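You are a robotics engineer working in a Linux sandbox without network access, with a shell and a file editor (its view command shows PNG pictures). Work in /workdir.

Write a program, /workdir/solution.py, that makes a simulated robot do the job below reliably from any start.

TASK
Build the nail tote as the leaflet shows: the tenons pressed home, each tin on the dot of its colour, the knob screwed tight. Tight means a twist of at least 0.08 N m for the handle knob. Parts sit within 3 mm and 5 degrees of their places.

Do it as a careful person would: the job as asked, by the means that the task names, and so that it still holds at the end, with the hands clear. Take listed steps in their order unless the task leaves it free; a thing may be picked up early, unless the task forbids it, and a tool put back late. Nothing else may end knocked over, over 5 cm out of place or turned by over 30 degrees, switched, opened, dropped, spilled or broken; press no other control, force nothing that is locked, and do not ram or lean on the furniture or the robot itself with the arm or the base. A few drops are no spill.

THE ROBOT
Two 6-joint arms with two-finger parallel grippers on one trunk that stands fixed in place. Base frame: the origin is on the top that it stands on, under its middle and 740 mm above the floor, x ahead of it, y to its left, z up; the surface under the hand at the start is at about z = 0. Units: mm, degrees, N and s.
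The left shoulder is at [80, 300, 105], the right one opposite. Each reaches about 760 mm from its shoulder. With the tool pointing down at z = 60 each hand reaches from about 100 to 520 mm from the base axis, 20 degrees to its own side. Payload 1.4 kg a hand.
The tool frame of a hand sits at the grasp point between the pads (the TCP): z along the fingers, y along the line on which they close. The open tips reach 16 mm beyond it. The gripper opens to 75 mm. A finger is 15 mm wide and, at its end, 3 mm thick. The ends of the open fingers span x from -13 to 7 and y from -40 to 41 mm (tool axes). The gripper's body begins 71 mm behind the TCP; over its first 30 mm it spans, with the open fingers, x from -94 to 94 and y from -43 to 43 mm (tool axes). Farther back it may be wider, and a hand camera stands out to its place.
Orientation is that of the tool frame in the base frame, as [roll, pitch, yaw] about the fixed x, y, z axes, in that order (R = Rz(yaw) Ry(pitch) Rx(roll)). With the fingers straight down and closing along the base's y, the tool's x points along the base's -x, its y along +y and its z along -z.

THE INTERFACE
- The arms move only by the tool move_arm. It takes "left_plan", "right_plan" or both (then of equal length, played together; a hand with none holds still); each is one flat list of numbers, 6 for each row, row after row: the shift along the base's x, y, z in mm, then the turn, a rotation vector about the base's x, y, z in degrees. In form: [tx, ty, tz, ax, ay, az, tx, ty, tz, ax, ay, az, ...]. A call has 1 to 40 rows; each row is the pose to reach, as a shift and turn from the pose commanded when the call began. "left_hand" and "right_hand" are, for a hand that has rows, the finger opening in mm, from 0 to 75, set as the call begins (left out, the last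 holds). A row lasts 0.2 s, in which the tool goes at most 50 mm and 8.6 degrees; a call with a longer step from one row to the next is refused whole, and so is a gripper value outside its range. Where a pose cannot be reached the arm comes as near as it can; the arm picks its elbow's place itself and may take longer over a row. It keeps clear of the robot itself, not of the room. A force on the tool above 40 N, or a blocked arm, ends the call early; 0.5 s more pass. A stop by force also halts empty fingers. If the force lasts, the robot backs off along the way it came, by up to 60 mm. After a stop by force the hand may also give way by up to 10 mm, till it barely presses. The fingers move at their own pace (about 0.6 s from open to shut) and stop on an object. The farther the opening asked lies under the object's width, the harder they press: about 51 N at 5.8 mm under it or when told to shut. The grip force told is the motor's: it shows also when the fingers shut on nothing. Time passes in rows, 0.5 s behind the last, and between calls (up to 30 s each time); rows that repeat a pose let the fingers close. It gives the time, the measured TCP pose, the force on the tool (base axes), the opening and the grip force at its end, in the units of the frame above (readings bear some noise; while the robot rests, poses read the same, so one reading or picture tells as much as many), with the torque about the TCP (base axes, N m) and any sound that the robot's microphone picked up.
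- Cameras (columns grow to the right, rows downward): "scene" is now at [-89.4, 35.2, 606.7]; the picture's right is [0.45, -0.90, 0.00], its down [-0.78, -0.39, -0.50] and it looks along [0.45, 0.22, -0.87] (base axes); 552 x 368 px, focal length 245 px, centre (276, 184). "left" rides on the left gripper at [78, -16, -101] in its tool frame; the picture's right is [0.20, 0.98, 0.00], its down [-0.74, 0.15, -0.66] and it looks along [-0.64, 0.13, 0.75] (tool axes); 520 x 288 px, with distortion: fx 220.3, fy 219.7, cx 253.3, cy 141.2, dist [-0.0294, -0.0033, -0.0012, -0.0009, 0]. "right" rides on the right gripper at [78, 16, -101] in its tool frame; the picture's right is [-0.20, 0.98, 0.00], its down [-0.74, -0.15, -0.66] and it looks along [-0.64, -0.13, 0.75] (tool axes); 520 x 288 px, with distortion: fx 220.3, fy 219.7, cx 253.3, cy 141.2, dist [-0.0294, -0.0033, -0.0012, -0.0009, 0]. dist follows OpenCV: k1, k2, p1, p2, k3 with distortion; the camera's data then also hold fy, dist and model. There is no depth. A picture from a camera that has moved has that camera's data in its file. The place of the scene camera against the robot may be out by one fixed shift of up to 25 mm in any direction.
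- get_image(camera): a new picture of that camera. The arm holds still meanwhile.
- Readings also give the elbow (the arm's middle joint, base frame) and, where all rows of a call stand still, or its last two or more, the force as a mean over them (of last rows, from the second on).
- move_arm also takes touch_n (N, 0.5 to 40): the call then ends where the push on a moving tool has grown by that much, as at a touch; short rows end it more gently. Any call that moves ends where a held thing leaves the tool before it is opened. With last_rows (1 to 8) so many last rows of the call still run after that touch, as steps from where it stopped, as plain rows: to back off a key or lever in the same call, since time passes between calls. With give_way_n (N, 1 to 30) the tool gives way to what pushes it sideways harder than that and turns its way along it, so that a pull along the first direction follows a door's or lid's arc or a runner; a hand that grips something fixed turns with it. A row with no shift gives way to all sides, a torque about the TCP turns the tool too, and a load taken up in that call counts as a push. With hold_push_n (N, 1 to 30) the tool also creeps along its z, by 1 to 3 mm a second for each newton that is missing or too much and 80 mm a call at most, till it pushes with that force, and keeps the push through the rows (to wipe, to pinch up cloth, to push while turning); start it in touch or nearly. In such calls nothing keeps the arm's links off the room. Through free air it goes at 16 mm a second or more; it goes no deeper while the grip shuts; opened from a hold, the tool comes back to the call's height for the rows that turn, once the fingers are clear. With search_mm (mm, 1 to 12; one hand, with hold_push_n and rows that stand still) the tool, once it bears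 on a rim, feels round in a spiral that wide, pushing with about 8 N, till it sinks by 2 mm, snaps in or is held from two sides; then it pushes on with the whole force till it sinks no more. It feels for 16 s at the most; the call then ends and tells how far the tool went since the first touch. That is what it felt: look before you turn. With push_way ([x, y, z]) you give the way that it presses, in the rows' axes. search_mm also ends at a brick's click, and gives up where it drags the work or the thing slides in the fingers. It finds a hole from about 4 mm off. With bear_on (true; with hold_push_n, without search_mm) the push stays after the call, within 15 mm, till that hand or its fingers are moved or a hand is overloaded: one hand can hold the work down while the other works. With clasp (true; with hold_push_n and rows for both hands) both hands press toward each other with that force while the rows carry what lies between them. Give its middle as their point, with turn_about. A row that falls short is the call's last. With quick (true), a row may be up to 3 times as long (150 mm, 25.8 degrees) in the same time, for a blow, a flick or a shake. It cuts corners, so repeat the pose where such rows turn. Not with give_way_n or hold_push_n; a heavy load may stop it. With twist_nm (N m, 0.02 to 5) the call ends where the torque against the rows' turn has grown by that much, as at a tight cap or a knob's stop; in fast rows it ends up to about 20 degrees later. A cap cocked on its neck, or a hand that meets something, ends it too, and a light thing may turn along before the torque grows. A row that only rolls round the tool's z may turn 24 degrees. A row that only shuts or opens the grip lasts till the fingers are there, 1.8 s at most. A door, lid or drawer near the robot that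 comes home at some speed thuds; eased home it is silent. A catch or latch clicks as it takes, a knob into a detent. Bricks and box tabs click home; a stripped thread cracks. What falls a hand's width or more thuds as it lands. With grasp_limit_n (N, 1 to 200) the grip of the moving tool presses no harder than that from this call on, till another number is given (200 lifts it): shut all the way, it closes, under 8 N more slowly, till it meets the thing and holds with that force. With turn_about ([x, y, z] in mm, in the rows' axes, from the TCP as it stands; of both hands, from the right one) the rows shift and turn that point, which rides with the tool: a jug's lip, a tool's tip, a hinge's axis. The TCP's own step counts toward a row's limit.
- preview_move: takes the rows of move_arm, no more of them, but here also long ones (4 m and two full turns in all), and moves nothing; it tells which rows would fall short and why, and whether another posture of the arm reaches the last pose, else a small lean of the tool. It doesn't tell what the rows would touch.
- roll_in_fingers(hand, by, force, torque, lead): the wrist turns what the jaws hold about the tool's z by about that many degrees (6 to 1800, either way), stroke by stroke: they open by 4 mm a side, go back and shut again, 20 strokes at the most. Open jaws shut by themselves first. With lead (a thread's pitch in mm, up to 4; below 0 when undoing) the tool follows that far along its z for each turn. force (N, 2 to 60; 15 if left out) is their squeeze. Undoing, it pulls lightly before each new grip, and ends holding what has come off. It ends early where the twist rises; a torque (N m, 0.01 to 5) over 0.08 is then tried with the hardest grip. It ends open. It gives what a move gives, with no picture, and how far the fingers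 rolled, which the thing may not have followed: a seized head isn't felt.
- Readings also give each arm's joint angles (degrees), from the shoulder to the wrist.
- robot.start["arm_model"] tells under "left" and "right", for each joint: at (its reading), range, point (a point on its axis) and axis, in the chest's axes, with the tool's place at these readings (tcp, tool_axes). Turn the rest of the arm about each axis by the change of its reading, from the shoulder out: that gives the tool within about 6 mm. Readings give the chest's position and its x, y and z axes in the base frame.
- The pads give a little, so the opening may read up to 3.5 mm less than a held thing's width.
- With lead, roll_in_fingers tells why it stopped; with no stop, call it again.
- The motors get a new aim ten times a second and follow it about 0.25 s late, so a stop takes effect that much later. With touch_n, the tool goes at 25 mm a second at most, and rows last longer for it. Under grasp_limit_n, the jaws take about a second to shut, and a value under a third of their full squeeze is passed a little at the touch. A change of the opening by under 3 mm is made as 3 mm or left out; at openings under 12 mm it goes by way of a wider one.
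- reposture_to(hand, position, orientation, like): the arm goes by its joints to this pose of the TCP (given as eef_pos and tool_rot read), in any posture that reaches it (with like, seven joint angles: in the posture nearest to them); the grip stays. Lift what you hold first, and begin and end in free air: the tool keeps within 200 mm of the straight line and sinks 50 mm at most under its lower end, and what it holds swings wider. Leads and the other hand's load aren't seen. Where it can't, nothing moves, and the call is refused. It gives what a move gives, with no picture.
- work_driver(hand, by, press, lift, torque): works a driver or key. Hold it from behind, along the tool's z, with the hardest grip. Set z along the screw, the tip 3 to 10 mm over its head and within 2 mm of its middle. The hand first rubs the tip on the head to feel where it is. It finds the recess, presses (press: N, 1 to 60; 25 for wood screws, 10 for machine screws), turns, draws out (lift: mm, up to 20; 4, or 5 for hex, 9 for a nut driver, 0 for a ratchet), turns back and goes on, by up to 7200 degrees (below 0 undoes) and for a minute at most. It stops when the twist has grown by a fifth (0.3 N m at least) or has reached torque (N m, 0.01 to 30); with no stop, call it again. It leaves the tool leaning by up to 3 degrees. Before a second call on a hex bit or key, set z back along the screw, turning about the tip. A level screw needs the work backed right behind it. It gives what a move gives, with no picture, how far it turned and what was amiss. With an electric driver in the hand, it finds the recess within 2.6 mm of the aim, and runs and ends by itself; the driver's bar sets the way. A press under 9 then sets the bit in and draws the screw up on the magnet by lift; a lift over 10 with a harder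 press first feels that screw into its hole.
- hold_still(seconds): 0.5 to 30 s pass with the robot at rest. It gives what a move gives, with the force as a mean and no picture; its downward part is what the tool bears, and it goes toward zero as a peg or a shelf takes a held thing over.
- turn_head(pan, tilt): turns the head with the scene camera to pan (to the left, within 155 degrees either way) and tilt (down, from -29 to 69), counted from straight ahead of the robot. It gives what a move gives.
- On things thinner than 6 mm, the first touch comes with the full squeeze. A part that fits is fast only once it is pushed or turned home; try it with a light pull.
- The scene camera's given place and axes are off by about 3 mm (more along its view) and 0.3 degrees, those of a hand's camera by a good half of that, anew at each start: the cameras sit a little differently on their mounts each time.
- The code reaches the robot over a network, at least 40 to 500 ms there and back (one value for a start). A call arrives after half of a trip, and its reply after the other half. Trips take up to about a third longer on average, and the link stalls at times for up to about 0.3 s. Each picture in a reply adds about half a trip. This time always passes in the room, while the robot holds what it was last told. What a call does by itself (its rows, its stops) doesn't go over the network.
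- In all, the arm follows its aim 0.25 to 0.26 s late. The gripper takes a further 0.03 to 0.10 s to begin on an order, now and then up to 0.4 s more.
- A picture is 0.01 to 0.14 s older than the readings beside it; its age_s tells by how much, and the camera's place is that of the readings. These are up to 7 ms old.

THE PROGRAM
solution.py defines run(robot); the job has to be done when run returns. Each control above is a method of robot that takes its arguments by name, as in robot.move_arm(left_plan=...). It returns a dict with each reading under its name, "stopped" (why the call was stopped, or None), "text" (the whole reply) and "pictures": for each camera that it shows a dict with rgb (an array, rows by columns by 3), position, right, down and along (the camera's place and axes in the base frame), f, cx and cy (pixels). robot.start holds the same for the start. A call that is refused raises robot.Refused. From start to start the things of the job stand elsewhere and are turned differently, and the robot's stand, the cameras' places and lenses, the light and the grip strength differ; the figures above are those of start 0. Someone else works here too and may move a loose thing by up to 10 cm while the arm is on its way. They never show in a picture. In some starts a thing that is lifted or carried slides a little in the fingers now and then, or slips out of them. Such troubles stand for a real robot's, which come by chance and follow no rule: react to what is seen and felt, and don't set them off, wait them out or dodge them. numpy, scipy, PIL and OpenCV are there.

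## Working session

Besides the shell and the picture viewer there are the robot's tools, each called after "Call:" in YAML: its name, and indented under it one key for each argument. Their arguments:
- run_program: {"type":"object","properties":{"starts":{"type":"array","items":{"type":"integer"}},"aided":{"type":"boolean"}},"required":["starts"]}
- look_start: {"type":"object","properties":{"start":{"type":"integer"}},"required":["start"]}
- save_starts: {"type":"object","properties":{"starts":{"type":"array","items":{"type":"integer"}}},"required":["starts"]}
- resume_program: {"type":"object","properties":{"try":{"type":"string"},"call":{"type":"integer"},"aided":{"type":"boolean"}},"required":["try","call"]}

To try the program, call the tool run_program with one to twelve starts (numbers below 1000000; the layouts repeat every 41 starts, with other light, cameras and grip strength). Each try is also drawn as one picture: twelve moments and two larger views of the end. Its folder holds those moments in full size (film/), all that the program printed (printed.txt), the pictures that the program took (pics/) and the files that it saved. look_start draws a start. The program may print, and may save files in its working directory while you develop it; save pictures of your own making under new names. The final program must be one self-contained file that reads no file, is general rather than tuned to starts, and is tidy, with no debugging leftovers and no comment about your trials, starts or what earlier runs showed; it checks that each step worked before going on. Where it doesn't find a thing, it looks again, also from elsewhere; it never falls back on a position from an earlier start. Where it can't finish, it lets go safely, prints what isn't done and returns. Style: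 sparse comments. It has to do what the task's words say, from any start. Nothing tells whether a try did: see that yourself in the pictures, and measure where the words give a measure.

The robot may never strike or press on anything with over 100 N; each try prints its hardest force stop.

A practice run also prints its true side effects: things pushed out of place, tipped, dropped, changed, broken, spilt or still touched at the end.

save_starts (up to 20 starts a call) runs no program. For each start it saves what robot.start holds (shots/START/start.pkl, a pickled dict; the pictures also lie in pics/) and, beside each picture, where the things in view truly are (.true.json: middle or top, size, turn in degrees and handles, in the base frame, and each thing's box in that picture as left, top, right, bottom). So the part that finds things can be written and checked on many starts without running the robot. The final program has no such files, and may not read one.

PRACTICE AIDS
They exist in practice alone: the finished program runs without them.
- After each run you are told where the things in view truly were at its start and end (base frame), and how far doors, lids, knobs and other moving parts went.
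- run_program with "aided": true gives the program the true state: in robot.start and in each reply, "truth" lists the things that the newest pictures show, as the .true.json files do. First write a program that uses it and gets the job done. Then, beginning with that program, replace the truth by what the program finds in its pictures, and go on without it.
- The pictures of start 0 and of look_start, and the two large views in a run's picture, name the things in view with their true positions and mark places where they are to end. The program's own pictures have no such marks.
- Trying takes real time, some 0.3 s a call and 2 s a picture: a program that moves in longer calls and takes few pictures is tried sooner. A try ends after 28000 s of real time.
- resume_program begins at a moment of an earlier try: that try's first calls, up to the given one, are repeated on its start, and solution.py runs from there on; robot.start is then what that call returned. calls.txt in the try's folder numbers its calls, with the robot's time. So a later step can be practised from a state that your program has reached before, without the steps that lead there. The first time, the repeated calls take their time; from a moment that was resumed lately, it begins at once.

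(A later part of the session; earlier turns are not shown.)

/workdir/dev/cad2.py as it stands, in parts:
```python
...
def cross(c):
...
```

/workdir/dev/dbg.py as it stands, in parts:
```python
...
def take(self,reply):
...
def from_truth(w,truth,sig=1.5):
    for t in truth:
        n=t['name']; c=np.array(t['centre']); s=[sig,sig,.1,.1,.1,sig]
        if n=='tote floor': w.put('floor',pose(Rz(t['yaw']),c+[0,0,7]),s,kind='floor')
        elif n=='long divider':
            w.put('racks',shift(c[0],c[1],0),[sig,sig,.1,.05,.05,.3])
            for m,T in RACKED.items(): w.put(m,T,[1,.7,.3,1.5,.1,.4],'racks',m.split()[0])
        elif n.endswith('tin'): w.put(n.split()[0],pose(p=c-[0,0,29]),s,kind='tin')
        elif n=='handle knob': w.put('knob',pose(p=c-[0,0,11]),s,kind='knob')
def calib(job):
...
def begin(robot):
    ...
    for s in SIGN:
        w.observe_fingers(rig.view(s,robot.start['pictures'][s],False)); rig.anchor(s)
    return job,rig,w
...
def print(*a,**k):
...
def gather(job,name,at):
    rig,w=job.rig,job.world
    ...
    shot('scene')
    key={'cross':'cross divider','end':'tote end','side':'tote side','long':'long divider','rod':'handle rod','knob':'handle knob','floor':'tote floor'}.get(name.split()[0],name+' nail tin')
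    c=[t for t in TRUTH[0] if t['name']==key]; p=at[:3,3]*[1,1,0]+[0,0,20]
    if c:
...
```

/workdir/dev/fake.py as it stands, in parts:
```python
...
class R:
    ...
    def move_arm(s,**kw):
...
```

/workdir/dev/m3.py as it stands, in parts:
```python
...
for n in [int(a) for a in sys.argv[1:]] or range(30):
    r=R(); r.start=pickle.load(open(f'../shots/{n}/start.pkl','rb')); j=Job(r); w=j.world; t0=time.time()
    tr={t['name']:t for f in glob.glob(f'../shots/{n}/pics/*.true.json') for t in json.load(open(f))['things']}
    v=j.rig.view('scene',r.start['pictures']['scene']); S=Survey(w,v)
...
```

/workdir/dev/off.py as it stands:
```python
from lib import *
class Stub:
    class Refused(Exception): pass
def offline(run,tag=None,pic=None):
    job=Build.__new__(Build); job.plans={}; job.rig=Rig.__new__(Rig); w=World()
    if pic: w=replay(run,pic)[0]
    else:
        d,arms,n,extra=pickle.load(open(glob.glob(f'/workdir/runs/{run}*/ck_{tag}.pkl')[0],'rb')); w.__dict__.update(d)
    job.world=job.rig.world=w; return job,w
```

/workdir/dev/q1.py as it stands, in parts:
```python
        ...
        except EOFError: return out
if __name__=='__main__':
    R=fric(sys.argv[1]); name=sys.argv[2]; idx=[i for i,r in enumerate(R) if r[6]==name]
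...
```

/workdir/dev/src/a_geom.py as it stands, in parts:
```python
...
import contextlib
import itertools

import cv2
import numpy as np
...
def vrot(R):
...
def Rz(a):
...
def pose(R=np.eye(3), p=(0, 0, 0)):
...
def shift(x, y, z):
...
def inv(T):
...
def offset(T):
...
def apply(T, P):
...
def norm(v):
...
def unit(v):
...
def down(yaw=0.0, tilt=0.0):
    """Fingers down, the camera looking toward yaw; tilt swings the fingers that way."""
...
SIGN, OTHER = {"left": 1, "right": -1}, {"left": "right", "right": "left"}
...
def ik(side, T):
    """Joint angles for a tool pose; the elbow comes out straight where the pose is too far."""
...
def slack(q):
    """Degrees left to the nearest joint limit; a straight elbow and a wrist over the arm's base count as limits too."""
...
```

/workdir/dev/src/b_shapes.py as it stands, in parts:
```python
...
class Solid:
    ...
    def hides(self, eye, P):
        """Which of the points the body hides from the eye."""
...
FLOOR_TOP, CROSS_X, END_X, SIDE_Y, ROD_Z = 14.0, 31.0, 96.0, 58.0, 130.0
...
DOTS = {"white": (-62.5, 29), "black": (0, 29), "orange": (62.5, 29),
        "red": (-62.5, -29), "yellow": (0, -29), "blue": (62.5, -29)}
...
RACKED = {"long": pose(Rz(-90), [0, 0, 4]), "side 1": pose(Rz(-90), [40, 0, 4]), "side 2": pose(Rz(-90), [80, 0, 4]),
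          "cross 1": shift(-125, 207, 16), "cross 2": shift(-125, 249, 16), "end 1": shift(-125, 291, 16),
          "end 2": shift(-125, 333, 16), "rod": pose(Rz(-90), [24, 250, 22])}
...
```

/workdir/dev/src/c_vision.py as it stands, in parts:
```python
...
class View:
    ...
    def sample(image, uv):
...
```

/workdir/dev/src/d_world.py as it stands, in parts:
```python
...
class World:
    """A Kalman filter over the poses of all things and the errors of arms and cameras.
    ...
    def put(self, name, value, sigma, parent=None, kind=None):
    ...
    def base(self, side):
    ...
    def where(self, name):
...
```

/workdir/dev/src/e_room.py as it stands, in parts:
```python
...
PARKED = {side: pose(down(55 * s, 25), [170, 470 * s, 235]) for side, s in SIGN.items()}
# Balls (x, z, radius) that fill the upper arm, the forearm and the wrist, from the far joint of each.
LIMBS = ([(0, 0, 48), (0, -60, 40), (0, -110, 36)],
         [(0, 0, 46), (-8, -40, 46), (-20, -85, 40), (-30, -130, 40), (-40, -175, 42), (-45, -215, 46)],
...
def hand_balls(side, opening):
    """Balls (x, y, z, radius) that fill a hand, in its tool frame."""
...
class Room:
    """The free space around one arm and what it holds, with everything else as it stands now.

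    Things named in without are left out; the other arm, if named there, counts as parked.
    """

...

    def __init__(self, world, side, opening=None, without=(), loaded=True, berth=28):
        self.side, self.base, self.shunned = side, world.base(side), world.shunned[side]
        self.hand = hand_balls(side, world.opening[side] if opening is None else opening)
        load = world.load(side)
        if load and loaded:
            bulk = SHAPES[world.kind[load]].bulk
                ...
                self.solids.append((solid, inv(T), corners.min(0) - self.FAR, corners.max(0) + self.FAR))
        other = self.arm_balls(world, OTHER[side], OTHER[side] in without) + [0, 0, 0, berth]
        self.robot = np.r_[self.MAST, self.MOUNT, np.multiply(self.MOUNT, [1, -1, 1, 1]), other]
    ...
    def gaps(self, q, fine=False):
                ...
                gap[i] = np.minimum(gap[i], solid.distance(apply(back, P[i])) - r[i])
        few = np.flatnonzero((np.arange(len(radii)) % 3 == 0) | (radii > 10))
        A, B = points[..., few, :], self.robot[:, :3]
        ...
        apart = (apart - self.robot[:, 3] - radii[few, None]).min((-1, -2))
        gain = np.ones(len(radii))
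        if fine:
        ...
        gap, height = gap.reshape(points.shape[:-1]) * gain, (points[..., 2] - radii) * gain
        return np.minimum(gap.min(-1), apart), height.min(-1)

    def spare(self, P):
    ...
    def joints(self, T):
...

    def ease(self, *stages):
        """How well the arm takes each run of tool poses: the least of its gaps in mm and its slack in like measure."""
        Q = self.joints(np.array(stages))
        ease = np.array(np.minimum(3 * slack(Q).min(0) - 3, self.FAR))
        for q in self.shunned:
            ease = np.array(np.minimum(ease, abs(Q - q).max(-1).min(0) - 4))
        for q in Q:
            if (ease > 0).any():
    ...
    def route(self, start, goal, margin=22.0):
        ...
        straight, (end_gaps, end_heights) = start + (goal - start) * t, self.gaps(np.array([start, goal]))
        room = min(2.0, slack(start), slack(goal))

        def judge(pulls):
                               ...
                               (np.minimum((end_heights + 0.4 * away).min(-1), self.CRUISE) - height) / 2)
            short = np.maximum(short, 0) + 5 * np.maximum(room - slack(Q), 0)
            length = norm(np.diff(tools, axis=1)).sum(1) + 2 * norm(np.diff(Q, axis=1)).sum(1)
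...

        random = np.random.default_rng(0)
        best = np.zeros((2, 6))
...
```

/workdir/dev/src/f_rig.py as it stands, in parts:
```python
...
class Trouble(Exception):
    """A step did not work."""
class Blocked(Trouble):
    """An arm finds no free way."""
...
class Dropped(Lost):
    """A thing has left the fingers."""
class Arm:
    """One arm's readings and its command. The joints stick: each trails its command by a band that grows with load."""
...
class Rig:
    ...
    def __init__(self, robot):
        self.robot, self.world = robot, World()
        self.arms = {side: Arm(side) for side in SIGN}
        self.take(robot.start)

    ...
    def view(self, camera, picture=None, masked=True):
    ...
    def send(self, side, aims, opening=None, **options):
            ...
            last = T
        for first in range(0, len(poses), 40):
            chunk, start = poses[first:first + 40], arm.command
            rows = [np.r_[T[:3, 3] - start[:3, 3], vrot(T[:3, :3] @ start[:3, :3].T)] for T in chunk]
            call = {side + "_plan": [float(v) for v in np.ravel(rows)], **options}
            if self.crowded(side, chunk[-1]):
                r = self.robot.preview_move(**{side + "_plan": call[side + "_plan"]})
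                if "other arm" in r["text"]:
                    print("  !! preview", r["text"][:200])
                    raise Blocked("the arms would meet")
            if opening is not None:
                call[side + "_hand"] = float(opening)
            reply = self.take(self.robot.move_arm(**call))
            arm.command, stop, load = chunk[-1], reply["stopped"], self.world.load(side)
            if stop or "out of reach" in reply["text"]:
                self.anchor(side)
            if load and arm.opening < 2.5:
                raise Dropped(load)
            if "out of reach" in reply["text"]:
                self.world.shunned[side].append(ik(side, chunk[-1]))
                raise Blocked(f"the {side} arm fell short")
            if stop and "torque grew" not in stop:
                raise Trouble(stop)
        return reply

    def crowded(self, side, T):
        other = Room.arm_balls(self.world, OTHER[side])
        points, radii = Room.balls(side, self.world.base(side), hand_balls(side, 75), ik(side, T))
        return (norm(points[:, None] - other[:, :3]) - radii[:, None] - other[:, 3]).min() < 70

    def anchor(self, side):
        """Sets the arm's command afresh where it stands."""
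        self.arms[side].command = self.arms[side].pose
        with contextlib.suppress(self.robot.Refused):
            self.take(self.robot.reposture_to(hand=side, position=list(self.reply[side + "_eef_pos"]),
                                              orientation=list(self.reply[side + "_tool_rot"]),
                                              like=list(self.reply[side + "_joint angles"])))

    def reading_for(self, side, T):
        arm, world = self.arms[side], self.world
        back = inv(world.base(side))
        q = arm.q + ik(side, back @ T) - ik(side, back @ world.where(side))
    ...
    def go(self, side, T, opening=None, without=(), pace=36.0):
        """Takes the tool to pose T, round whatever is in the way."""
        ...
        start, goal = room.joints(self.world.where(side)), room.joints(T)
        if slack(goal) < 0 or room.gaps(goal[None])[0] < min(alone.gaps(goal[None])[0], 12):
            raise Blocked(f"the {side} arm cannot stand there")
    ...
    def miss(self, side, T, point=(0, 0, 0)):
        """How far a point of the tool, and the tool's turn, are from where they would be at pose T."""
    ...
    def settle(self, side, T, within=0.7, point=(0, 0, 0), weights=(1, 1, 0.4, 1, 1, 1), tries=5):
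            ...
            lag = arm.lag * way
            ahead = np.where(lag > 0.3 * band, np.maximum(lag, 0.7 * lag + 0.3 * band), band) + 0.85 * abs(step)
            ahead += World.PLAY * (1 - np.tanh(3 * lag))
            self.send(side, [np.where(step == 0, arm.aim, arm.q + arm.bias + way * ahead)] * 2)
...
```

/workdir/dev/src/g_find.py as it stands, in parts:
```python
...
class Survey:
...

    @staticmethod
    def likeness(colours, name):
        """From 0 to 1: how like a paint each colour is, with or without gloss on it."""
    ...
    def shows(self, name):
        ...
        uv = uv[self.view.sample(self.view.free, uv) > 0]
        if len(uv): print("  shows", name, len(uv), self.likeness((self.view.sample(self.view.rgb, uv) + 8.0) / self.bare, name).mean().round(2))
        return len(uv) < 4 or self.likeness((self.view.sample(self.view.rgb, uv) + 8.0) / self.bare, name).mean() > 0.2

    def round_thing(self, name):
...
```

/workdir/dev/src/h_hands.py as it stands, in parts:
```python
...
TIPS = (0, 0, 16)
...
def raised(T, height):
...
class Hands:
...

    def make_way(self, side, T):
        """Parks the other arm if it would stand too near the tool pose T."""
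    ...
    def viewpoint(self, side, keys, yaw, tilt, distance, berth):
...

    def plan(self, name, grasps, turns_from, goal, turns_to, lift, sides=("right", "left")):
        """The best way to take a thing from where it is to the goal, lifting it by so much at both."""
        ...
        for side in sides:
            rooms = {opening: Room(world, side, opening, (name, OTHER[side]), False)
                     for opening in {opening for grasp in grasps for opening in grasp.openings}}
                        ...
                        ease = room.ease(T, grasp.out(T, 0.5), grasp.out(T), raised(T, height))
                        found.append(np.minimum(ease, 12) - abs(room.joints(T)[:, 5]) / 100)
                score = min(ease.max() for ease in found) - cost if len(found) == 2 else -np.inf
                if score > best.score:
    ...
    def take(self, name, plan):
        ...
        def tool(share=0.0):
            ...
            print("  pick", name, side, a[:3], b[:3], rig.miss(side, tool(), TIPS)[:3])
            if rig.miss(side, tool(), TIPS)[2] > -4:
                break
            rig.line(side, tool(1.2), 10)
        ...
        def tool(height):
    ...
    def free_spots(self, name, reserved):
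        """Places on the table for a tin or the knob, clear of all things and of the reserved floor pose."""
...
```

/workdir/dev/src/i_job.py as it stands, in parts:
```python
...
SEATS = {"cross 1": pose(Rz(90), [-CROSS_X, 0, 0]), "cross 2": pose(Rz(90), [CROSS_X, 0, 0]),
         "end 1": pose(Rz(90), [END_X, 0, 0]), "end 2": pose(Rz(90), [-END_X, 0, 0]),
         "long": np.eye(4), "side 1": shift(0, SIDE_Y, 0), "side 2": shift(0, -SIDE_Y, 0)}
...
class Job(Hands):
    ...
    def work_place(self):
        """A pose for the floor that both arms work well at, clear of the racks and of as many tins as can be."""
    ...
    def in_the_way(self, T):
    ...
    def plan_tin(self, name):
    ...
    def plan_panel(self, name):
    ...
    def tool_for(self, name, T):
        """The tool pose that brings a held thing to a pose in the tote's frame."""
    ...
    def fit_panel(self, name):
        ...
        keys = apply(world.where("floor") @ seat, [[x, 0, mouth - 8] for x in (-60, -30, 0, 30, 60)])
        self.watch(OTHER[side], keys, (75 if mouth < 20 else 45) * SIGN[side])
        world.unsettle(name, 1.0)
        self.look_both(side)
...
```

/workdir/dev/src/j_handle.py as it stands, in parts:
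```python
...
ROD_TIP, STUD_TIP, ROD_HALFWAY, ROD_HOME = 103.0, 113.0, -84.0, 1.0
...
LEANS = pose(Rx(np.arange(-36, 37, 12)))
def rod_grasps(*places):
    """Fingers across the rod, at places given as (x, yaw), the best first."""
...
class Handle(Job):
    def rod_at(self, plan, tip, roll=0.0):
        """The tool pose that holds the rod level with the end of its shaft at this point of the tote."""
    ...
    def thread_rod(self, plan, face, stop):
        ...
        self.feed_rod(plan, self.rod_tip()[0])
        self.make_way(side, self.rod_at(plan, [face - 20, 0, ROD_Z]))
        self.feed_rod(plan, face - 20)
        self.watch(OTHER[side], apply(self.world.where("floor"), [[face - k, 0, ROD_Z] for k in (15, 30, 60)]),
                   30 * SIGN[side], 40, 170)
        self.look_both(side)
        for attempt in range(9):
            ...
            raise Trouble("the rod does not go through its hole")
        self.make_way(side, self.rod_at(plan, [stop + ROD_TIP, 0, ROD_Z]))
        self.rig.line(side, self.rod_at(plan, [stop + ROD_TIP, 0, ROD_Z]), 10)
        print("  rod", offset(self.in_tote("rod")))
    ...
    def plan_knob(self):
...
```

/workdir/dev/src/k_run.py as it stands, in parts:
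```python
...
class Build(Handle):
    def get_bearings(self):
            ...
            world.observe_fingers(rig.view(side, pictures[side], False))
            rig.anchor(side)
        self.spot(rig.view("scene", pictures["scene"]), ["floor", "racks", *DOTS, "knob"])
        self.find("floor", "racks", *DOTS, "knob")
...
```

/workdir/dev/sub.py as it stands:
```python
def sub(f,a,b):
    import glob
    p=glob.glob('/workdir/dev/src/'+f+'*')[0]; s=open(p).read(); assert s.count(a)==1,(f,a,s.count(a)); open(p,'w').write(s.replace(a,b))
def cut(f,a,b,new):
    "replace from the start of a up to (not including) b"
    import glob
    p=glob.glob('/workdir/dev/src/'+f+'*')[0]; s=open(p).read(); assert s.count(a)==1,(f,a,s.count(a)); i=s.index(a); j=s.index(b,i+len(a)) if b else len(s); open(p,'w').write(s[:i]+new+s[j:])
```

View /tmp/a.png

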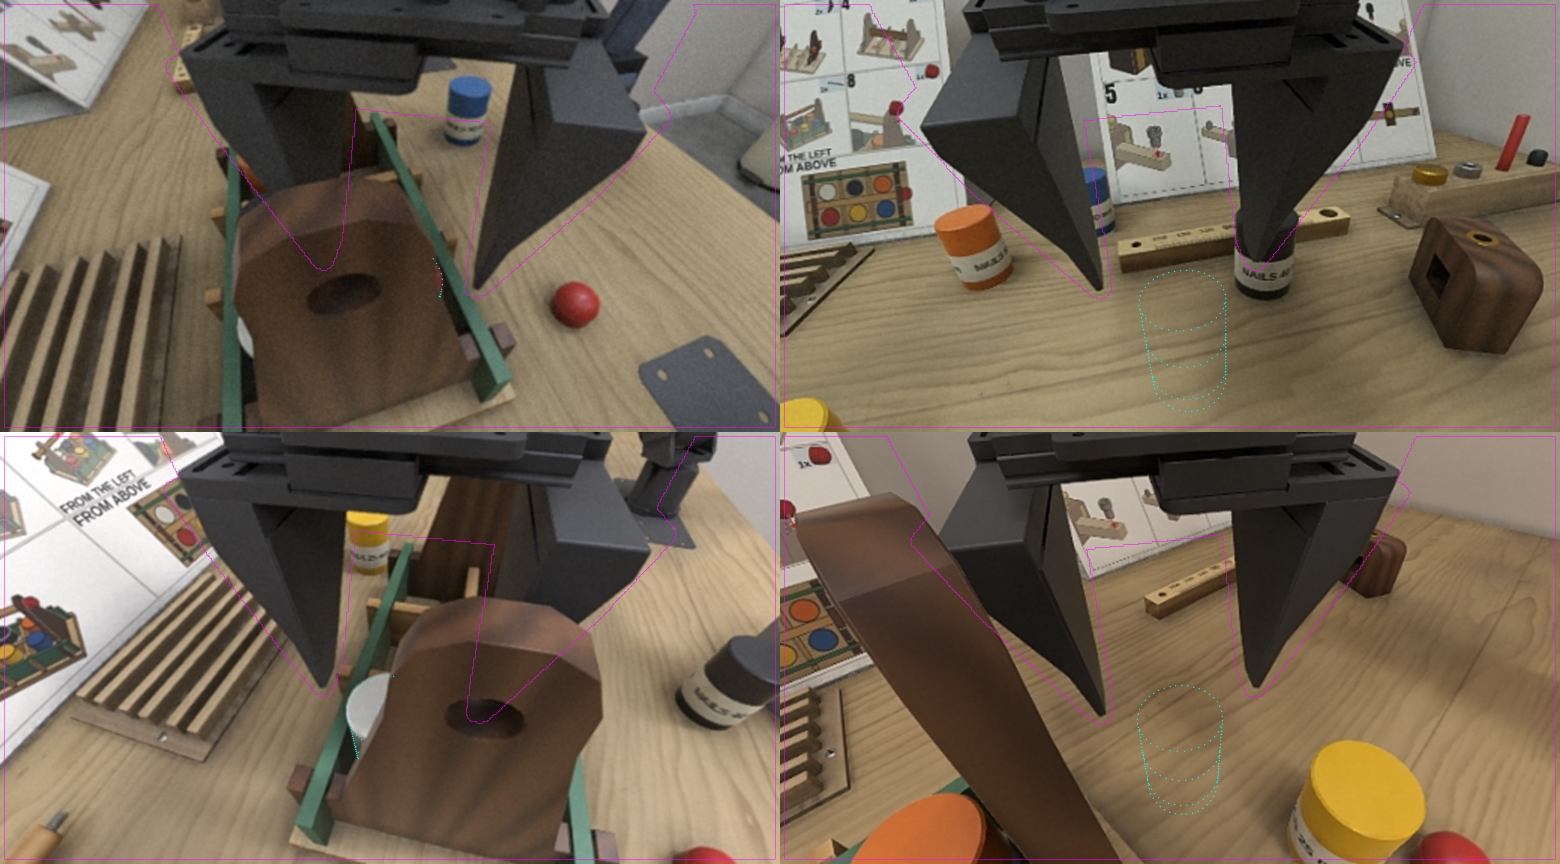

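```bash
cd /workdir/dev; python3 - <<'EOF'
from sub import *
sub('a_',"import itertools\n","import itertools\nimport re\n")
# ---- room
sub('e_',"""    Things named in without are left out; the other arm, if named there, counts as parked.
""","""    Things named in without are left out; the other arm, if named there, counts as parked. It also stands at
    the tool poses in later. With sight, the line from the camera to the fingertips has to stay free as well.
""")
sub('e_',"without=(), loaded=True, berth=28):","without=(), loaded=True, later=(), sight=False, berth=22):")
sub('e_',"""        load = world.load(side)
        if load and loaded:""","""        if sight:
            lens = world.mount[side][:3, 3]
            self.hand = np.r_[self.hand, [[*(lens + t * ([0, 0, 14] - lens)), 3] for t in np.linspace(0.2, 0.8, 9)]]
        load = world.load(side)
        if load and loaded:""")
cut('e_',"        other = self.arm_balls(world, OTHER[side], OTHER","    @staticmethod\n    def balls","""        other = OTHER[side]
        stands = [PARKED[other] if other in without else world.where(other), *later]
        self.robot = np.vstack([self.MAST, self.MOUNT, np.multiply(self.MOUNT, [1, -1, 1, 1]),
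                                *(self.arm_balls(world, other, T) + [0, 0, 0, berth] for T in stands)])

    @classmethod
    def arm_balls(cls, world, side, T=None):
        hand = hand_balls(side, world.opening[side])
        q = ik(side, inv(world.base(side)) @ (world.where(side) if T is None else T))
        return np.column_stack(cls.balls(side, world.base(side), np.r_[hand[hand[:, 3] > 10], hand[::3]], q))

""")
sub('e_',"""        ease = np.array(np.minimum(3 * slack(Q).min(0) - 3, self.FAR))
        for q in self.shunned:
            ease = np.array(np.minimum(ease, abs(Q - q).max(-1).min(0) - 4))
""","""        ease = np.array(np.minimum(3 * self.slack(Q).min(0) - 3, self.FAR))
""")
sub('e_',"""    def ease(self""","""    def slack(self, Q):
        \"\"\"Degrees left to the joint limits and to postures that the robot has refused.\"\"\"
        return np.min([slack(Q)] + [abs(Q - q).max(-1) - 5 for q in self.shunned], 0)

    def ease(self""")
sub('e_',"room = min(2.0, slack(start), slack(goal))","room = min(3.0, self.slack(start), self.slack(goal))")
sub('e_',"np.maximum(room - slack(Q), 0)","np.maximum(room - self.slack(Q), 0)")
sub('e_',"np.random.default_rng(0)","np.random.default_rng(len(self.shunned))")
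# ---- rig
sub('f_',"""        self.arms = {side: Arm(side) for side in SIGN}
""","""        self.arms, self.yielding = {side: Arm(side) for side in SIGN}, False
""")
cut('f_',"        for first in range(0, len(poses), 40):","    def reading_for","""        for first in range(0, len(poses), 40):
            chunk = self.vet(side, poses[first:first + 40])
            hand = {} if opening is None else {side + "_hand": float(opening)}
            reply = self.take(self.robot.move_arm(**self.rows(side, chunk), **hand, **options))
            arm.command, stop, short = chunk[-1], reply["stopped"], "out of reach" in reply["text"]
            if stop or short:
                self.anchor()
            load = self.world.load(side)
            if load and arm.opening < 2.5:
                raise Dropped(load)
            if short:
                self.world.shunned[side].append(arm.q)
                raise Blocked(f"the {side} arm fell short")
            if stop and "torque grew" not in stop:
                raise Trouble(stop)
        return reply

    def rows(self, side, poses):
        start = self.arms[side].command
        rows = [np.r_[T[:3, 3] - start[:3, 3], vrot(T[:3, :3] @ start[:3, :3].T)] for T in poses]
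        return {side + "_plan": np.ravel(rows).tolist()}

    def vet(self, side, poses):
        \"\"\"Asks the robot about rows that come near its own body. An idle other arm makes way for them.\"\"\"
        if not self.crowded(side, np.array(poses)):
            return poses
        text = self.robot.preview_move(**self.rows(side, poses))["text"]
        short = re.search(r"fall short: row ([\\d, ]+)", text)
        if not short:
            return poses
        print("  !! preview", text[:200])
        rows = [int(row) for row in re.findall(r"\\d+", short[1])]
        if rows[-1] == len(rows) < len(poses):
            step = offset(inv(self.arms[side].command) @ poses[len(rows)])
            if norm(step[:3]) < 49 and norm(step[3:]) < 8.5:
                return poses[len(rows):]
        if "other arm" in text and not self.world.load(OTHER[side]) and not self.yielding:
            self.yielding = True
            try:
                self.go(OTHER[side], PARKED[OTHER[side]])
                return self.vet(side, poses)
            finally:
                self.yielding = False
        self.world.shunned[side].append(ik(side, poses[rows[0] - 1]))
        raise Blocked(f"the {side} arm would meet the robot")

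    def crowded(self, side, T):
        \"\"\"Whether the arm, at these tool poses, comes near the other one or near the robot's body.\"\"\"
        room = Room(self.world, side, loaded=False)
        return room.apart(*room.balls(side, room.base, room.hand, ik(side, T))).min() < 15

    def anchor(self):
        \"\"\"Sets the commands of both arms afresh where they stand.\"\"\"
        for side, arm in self.arms.items():
            arm.command = arm.pose
            with contextlib.suppress(self.robot.Refused):
                self.take(self.robot.reposture_to(hand=side, position=list(self.reply[side + "_eef_pos"]),
                                                  orientation=list(self.reply[side + "_tool_rot"]),
                                                  like=list(self.reply[side + "_joint angles"])))

""")
cut('e_',"        few = np.flatnonzero","        gain = np.ones","")
sub('e_',"""        return np.minimum(gap.min(-1), apart), height.min(-1)
""","""        return np.minimum(gap.min(-1), self.apart(points, radii)), height.min(-1)

    def apart(self, points, radii):
        \"\"\"The least gap between these balls of the arm and the rest of the robot.\"\"\"
        few = np.flatnonzero((np.arange(len(radii)) % 3 == 0) | (radii > 10))
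        A, B = points[..., few, :], self.robot[:, :3]
        apart = np.sqrt(np.maximum((A * A).sum(-1)[..., None] + (B * B).sum(1) - 2 * A @ B.T, 0))
        return (apart - self.robot[:, 3] - radii[few, None]).min((-1, -2))
""")
sub('e_',"(0, -60, 40), (0, -110, 36)],","(0, -60, 40)],")
sub('f_',"if slack(goal) < 0 or","if room.slack(goal) < 0 or")
sub('f_',"""            ahead = np.where(lag > 0.3 * band, np.maximum(lag, 0.7 * lag + 0.3 * band), band) + 0.85 * abs(step)
            ahead += World.PLAY""","""            ahead = np.where(lag > 0.3 * band, np.clip(lag, 0.7 * lag + 0.3 * band, 1.6 * band + 1.2), band)
            ahead += np.minimum(0.85 * abs(step), 3) + World.PLAY""")
# ---- hands
cut('h_',"    def make_way(self","    def plan(self",'''    def viewpoint(self, room, keys, yaw, tilt, distance):
        world, side = self.world, room.side
        mount, best = world.mount[side], (np.inf, None)
        ray = mount[:3, :3] @ unit(np.array([0, -0.3, 1]))
        balls, solids = Room.arm_balls(world, OTHER[side]), world.solids()
        options = itertools.product(range(-90, 91, 15), range(-45, 31, 15), (1, 1.25, 1.55, 1.9))
        for cost, turn, lean, scale in sorted((abs(a) / 20 + abs(b) / 15 + 4 * (c - 1), a, b, c) for a, b, c in options):
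            if cost > best[0]:
                break
            R = down(yaw + turn, tilt + lean)
            eye = keys.mean(0) - R @ ray * distance * scale
            T = pose(R, eye - R @ mount[:3, 3])
            if room.ease(T) > 14:
                way = unit(keys - eye)
                hidden = (norm(np.cross(way[:, None], balls[:, :3] - eye)) < balls[:, 3]).any(1)
                for _, solid, frame in solids:
                    hidden |= solid.hides(apply(inv(frame), eye), apply(inv(frame), keys - 12 * way))
                best = min(best, (cost + 10 * hidden.mean(), T), key=lambda b: b[0])
        return best[1]

    def watch(self, side, keys, yaw, tilt=35, distance=200.0, later=()):
        """Brings a hand's camera to where it sees these points, clear of the other tool's later poses."""
        for berth in (22, 45, 75):
            room = Room(self.world, side, 75, later=later, berth=berth)
            T = self.viewpoint(room, np.array(keys, float), yaw, tilt, distance)
            if T is not None:
                with contextlib.suppress(Blocked):
                    self.rig.go(side, T, 75)
                    return True
        return False

''')
sub('h_',"Room(world, side, opening, (name, OTHER[side]), False)","Room(world, side, opening, (name, OTHER[side]), False, sight=True)")
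sub('h_',"""                        found.append(np.minimum(ease, 12) - abs(room.joints(T)[:, 5]) / 100)
""","""                        found.append(np.minimum(ease, 12) - abs(room.joints(T)[:, 4:] - [90, 0]) @ [0.02, 0.01])
""")
sub('h_',"            if rig.miss(side, tool(), TIPS)[2] > -4:\n","            if abs(rig.miss(side, tool(), TIPS)[2]) < 4:\n")
sub('g_',"""        if len(uv): print("  shows", name, len(uv), self.likeness((self.view.sample(self.view.rgb, uv) + 8.0) / self.bare, name).mean().round(2))
""","")
sub('g_',".mean() > 0.2\n",".mean() > 0.25\n")
# ---- job
sub('i_',"""        self.watch(OTHER[side], keys, (75 if mouth < 20 else 45) * SIGN[side])
""","""        later = [self.tool_for(name, raised(seat, height)) for height in (mouth + 5, 0)]
        self.watch(OTHER[side], keys, (75 if mouth < 20 else 45) * SIGN[side], later=later)
""")
sub('j_',"""        self.make_way(side, self.rod_at(plan, [face - 20, 0, ROD_Z]))
""","")
sub('j_',"""                   30 * SIGN[side], 40, 170)
""","""                   30 * SIGN[side], 40, 170, [self.rod_at(plan, [face + 16, 0, ROD_Z])])
""")
sub('j_',"""        self.make_way(side, self.rod_at(plan, [stop + ROD_TIP, 0, ROD_Z]))
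""","")
sub('k_',"""            rig.anchor(side)
""","""        rig.anchor()
""")
EOF
grep -n "anchor" dbg.py src/*.py
cat > q8.py <<'EOF'
from off import *
import sys
class R: pass
def layout(n,built=True):
    r=R(); r.start=pickle.load(open(f'../shots/{n}/start.pkl','rb')); j=Build(r); w=j.world
    for s in SIGN: j.rig.view(s,r.start['pictures'][s],False)
    tr={t['name']:t for f in glob.glob(f'../shots/{n}/pics/*.true.json') for t in json.load(open(f))['things']}
    s=[1]*6
    for k,t in tr.items():
        c=np.array(t['centre'])
        if k=='tote floor': w.put('floor',pose(Rz(t['yaw']),c+[0,0,7]),s,kind='floor')
        elif k=='long divider':
            w.put('racks',shift(c[0],c[1],0),s)
            for m,T in RACKED.items(): w.put(m,T,s,'racks',m.split()[0])
        elif k.endswith('nail tin'): w.put(k.split()[0],pose(p=c-[0,0,29]),s,kind='tin')
        elif k=='handle knob': w.put('knob',pose(p=c-[0,0,11]),s,kind='knob')
    for k in DOTS:
        if k not in w.kind: w.put(k,shift(250,-200,0),s,kind='tin')
    if built:
        place=j.work_place()
        for k in j.in_the_way(place): w.value[k]=j.free_spots(k,place)[0]
        w.value['floor']=place
    return j,w
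def show(p): return '%s%4.1f/%2.0f'%(p.side and p.side[0],p.score,np.degrees(np.arccos(-p.grasp.G[2,2])) if p.grasp else 0)
if __name__=='__main__':
  for n in map(int,sys.argv[1:]):
    j,w=layout(n); out='%2d K%s F%s'%(n,w.value['racks'][:2,3],w.value['floor'][:2,3]); t0=time.time()
    for k in SEATS:
        p=j.plan_panel(k); out+=' '+show(p) if p.score<7 else ''; w.put(k,SEATS[k],[1]*6,'floor')
    out+=' |'
    for k in DOTS:
        out+=' '+k[:3]+' '+show(j.plan_tin(k)); w.put(k,shift(*DOTS[k],0),[1]*6,'floor')
    p=j.plan("rod", rod_grasps((-36, 180), (-25, 180)), LEANS, w.where("floor") @ shift(ROD_HALFWAY, 0, ROD_Z), LEANS, (40, 0), ("left",))
    print(out,'| rod',show(p),'knob',show(j.plan_knob()),'%.0fs'%(time.time()-t0))
EOF
(python3 q8.py $(seq 0 14) > /tmp/o1 2>&1 &  python3 q8.py $(seq 15 29) > /tmp/o2 2>&1; wait); cat /tmp/o1 /tmp/o2
```

```text
dbg.py:45:        w.observe_fingers(rig.view(s,robot.start['pictures'][s],False)); rig.anchor(s)
src/f_rig.py:114:                self.anchor()
src/f_rig.py:159:    def anchor(self):
src/k_run.py:9:        rig.anchor()
 0 K[335.  90.] F[225.  70.] l-7.5/15 | whi r 7.9/42 bla r 8.5/10 ora l 1.3/42 red l 2.3/10 yel l 4.1/ 0 blu r 7.9/ 0 | rod l-0.5/10 knob r11.9/ 0 1s
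 1 K[435.  90.] F[250.  70.] l-6.9/15 | whi r 7.9/42 bla r10.0/10 ora l 2.0/20 red r 9.0/42 yel r11.2/10 blu r 4.2/ 0 | rod l-1.8/10 knob r-1.1/ 0 1s
 2 K[335. 140.] F[225.  70.] l-7.1/15 | whi r 7.9/42 bla r11.1/10 ora l 1.3/42 red r 7.6/42 yel r11.1/10 blu l 8.1/42 | rod l-0.5/10 knob r11.5/ 0 1s
 3 K[385.  40.] F[260.  70.] l-7.5/15 | whi r 7.8/42 bla r10.4/20 ora l 0.3/42 red r 9.0/42 yel r11.2/10 blu l 7.2/42 | rod l-0.5/10 knob r-3.1/ 0 1s
 4 K[435.  40.] F[250.  75.] l-10.4/ 8 l-0.4/15 l-0.8/30 | whi r 7.9/42 bla r10.4/20 ora l 0.4/42 red r 8.3/42 yel r11.2/10 blu r-3.5/10 | rod l-0.5/10 knob r11.6/ 0 1s
 5 K[435. -10.] F[250.  45.] l-11.9/ 0 l-0.7/22 l-7.9/40 | whi r 7.8/42 bla r 8.2/10 ora l 1.3/42 red r 9.0/42 yel r11.2/10 blu r 6.0/ 0 | rod l-0.5/10 knob r12.0/ 0 1s
 6 K[435. 140.] F[250.  70.] l-8.1/15 | whi l 5.4/10 bla r10.4/20 ora r-9.2/42 red r 9.0/42 yel r11.2/10 blu l 8.1/42 | rod l-0.5/10 knob r12.0/ 0 1s
 7 K[435. 140.] F[250.  70.] l-7.3/15 | whi r 7.9/42 bla r10.4/20 ora l 1.8/20 red r 9.0/42 yel r11.2/10 blu r-5.1/20 | rod l-0.5/10 knob r11.8/ 0 1s
 8 K[435.  40.] F[250.  70.] l-9.8/ 8 l-0.1/15 l-0.8/30 | whi r 7.9/42 bla r10.4/20 ora l 2.0/20 red r 9.0/42 yel r11.2/10 blu r 4.0/ 0 | rod l-0.5/10 knob r12.0/ 0 1s
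 9 K[435. 140.] F[250.  70.] l-7.4/15 | whi r 7.9/42 bla r10.4/20 ora l 1.3/42 red r 8.5/42 yel r11.1/10 blu l 7.3/42 | rod l-0.5/10 knob r11.0/ 0 1s
10 K[385.  90.] F[250.  70.] l-7.7/15 | whi l 5.5/10 bla r10.4/20 ora r-3.5/20 red r 9.0/42 yel r11.2/10 blu l 7.3/42 | rod l-0.5/10 knob r 7.8/ 0 1s
11 K[435.  40.] F[250.  70.] l-9.3/ 8 l-0.1/15 l-0.8/30 | whi r 7.9/42 bla r10.4/20 ora r 0.1/ 0 red r-4.4/10 yel r11.2/10 blu r-1.8/10 | rod l-1.8/10 knob r11.9/ 0 1s
12 K[385. 140.] F[250.  70.] l-6.9/15 | whi r 7.9/42 bla r10.4/20 ora l 2.0/20 red r 9.0/42 yel r10.9/10 blu l 8.0/42 | rod l-1.8/10 knob r12.0/ 0 1s
13 K[435.  40.] F[250.  70.] l-9.3/ 8 l-0.1/15 l-0.8/30 | whi r 7.9/42 bla r10.4/20 ora l 1.3/42 red r 9.0/42 yel r10.8/10 blu l 8.1/42 | rod l-0.5/10 knob r12.0/ 0 1s
14 K[435. 140.] F[250.  70.] l-7.2/15 | whi r 7.9/42 bla r10.4/20 ora l 2.0/20 red l 7.7/ 0 yel r11.0/10 blu l 7.9/42 | rod l-0.5/10 knob r12.0/ 0 1s
15 K[435. 240.] F[250.  70.] l-7.4/15 l 6.6/ 8 | whi l 5.9/10 bla r10.4/20 ora l 1.3/42 red r 7.8/42 yel r 9.8/30 blu l 7.3/42 | rod l-0.5/10 knob r-5.8/ 0 1s
16 K[435. 140.] F[240.  90.] l-7.4/15 | whi r 7.9/42 bla r10.4/20 ora l 3.7/20 red r 8.9/42 yel r11.2/10 blu l 7.6/42 | rod l-0.5/10 knob r11.9/ 0 1s
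17 K[385.  90.] F[235.  80.] l-7.5/15 | whi r-2.6/30 bla r10.4/20 ora l 1.3/42 red r 8.0/42 yel r10.7/10 blu r-5.0/10 | rod l-0.5/10 knob r12.0/ 0 1s
18 K[435. 140.] F[255.  85.] l-7.3/15 | whi r 7.9/42 bla r10.4/20 ora l-0.5/42 red r 9.0/42 yel r 9.8/30 blu l 7.8/42 | rod l-0.5/10 knob r11.9/ 0 1s
19 K[385. 140.] F[250.  90.] l-7.6/15 | whi r 7.9/42 bla r 5.9/42 ora l 4.2/20 red r 8.9/42 yel r10.1/10 blu l 6.2/42 | rod l-0.5/10 knob r11.9/ 0 1s
20 K[385.  90.] F[250.  70.] l-7.5/15 | whi r 7.9/42 bla l 7.7/30 ora l 2.0/20 red r 9.0/42 yel r-5.5/42 blu l 8.1/42 | rod l-0.5/10 knob r12.0/ 0 1s
21 K[385.  40.] F[265.  70.] l-6.7/15 | whi r 7.8/42 bla r10.5/20 ora l 0.3/42 red r 9.0/42 yel r11.2/10 blu l 8.1/42 | rod l-1.8/10 knob r11.9/ 0 1s
22 K[385. -10.] F[250.  45.] l 6.7/30 l-10.3/ 8 | whi r 7.8/42 bla r11.2/10 ora l 1.3/42 red r-0.5/30 yel r11.2/10 blu r 8.8/ 0 | rod l-0.5/10 knob r11.9/ 0 1s
23 K[385.  90.] F[250.  70.] l-6.7/15 | whi r 7.9/42 bla r10.4/20 ora r 0.1/ 0 red r 9.0/42 yel l10.3/ 0 blu r 4.2/ 0 | rod l-0.5/10 knob r11.8/ 0 1s
24 K[385.  40.] F[250.  80.] l-6.8/15 | whi r 7.9/42 bla r10.0/20 ora l 0.3/42 red r 8.9/42 yel r11.2/10 blu l 8.0/42 | rod l-0.5/10 knob r12.0/ 0 1s
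25 K[435. 240.] F[235.  70.] l-7.1/15 l 6.6/ 8 | whi r 7.6/42 bla r11.1/10 ora l 1.3/42 red r 8.9/42 yel l 7.5/ 0 blu l 8.1/42 | rod l-0.5/10 knob r-4.5/ 0 1s
26 K[435. 140.] F[250.  70.] l-7.5/15 | whi r 7.9/42 bla r10.4/20 ora l 1.3/42 red r 9.0/42 yel r11.2/10 blu l 8.1/42 | rod l-0.5/10 knob r11.6/ 0 1s
27 K[435. 240.] F[245.  70.] l-7.5/15 l 6.6/ 8 | whi r 7.9/42 bla l10.5/ 0 ora l 1.3/42 red r 8.9/42 yel r10.9/10 blu l 7.6/42 | rod l-0.5/10 knob r11.5/ 0 1s
28 K[435.  40.] F[245.  75.] l-9.8/ 8 l-0.1/15 l-0.8/30 | whi r 7.9/42 bla r10.4/20 ora r-0.5/ 0 red r 8.6/42 yel r11.2/10 blu l 7.0/42 | rod l-0.5/10 knob r11.8/ 0 1s
29 K[385.  90.] F[250.  70.] l-7.0/15 | whi r 7.9/42 bla r 5.8/10 ora l 2.0/20 red r 9.0/42 yel r11.2/10 blu l 7.7/42 | rod l-0.5/10 knob r11.9/ 0 1s
```

```bash
cd /workdir/dev; ls; wc -l src/*.py
```

```text
b1.py
base0.py
bench.py
build.sh
cad1.py
cad2.py
cad3.py
cad4.py
cad5.py
dbg.py
ex1.py
ex10.py
ex11.py
ex12.py
ex13.py
ex14.py
ex15.py
ex16.py
ex17.py
ex18.py
ex19.py
ex2.py
ex20.py
ex21.py
ex3.py
ex4.py
ex5.py
ex6.py
ex7.py
ex8.py
ex9.py
f1.py
f2.py
f3.py
f4.py
fake.py
finger.pkl
k1.py
k10.py
k11.py
k2.pkl
k2.py
k3.py
k4.py
k5.py
k6.py
k7.py
k8.py
k9.py
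kin.py
lib.py
log.pkl
m1.py
m2.py
m3.py
mont.py
off.py
p1.py
p2.py
p3.py
p4.py
p5.py
p6.py
p7.py
p8.py
plot.py
q1.py
q2.py
q3.py
q4.py
q5.py
q6.py
q7.py
q8.py
rep.sh
src
stair.pkl
sub.py
t1.py
vis0.py
z1.py
z2.py
  186 src/a_geom.py
  150 src/b_shapes.py
  123 src/c_vision.py
  235 src/d_world.py
  160 src/e_room.py
  270 src/f_rig.py
  108 src/g_find.py
  244 src/h_hands.py
  203 src/i_job.py
  187 src/j_handle.py
   65 src/k_run.py
 1931 total
```

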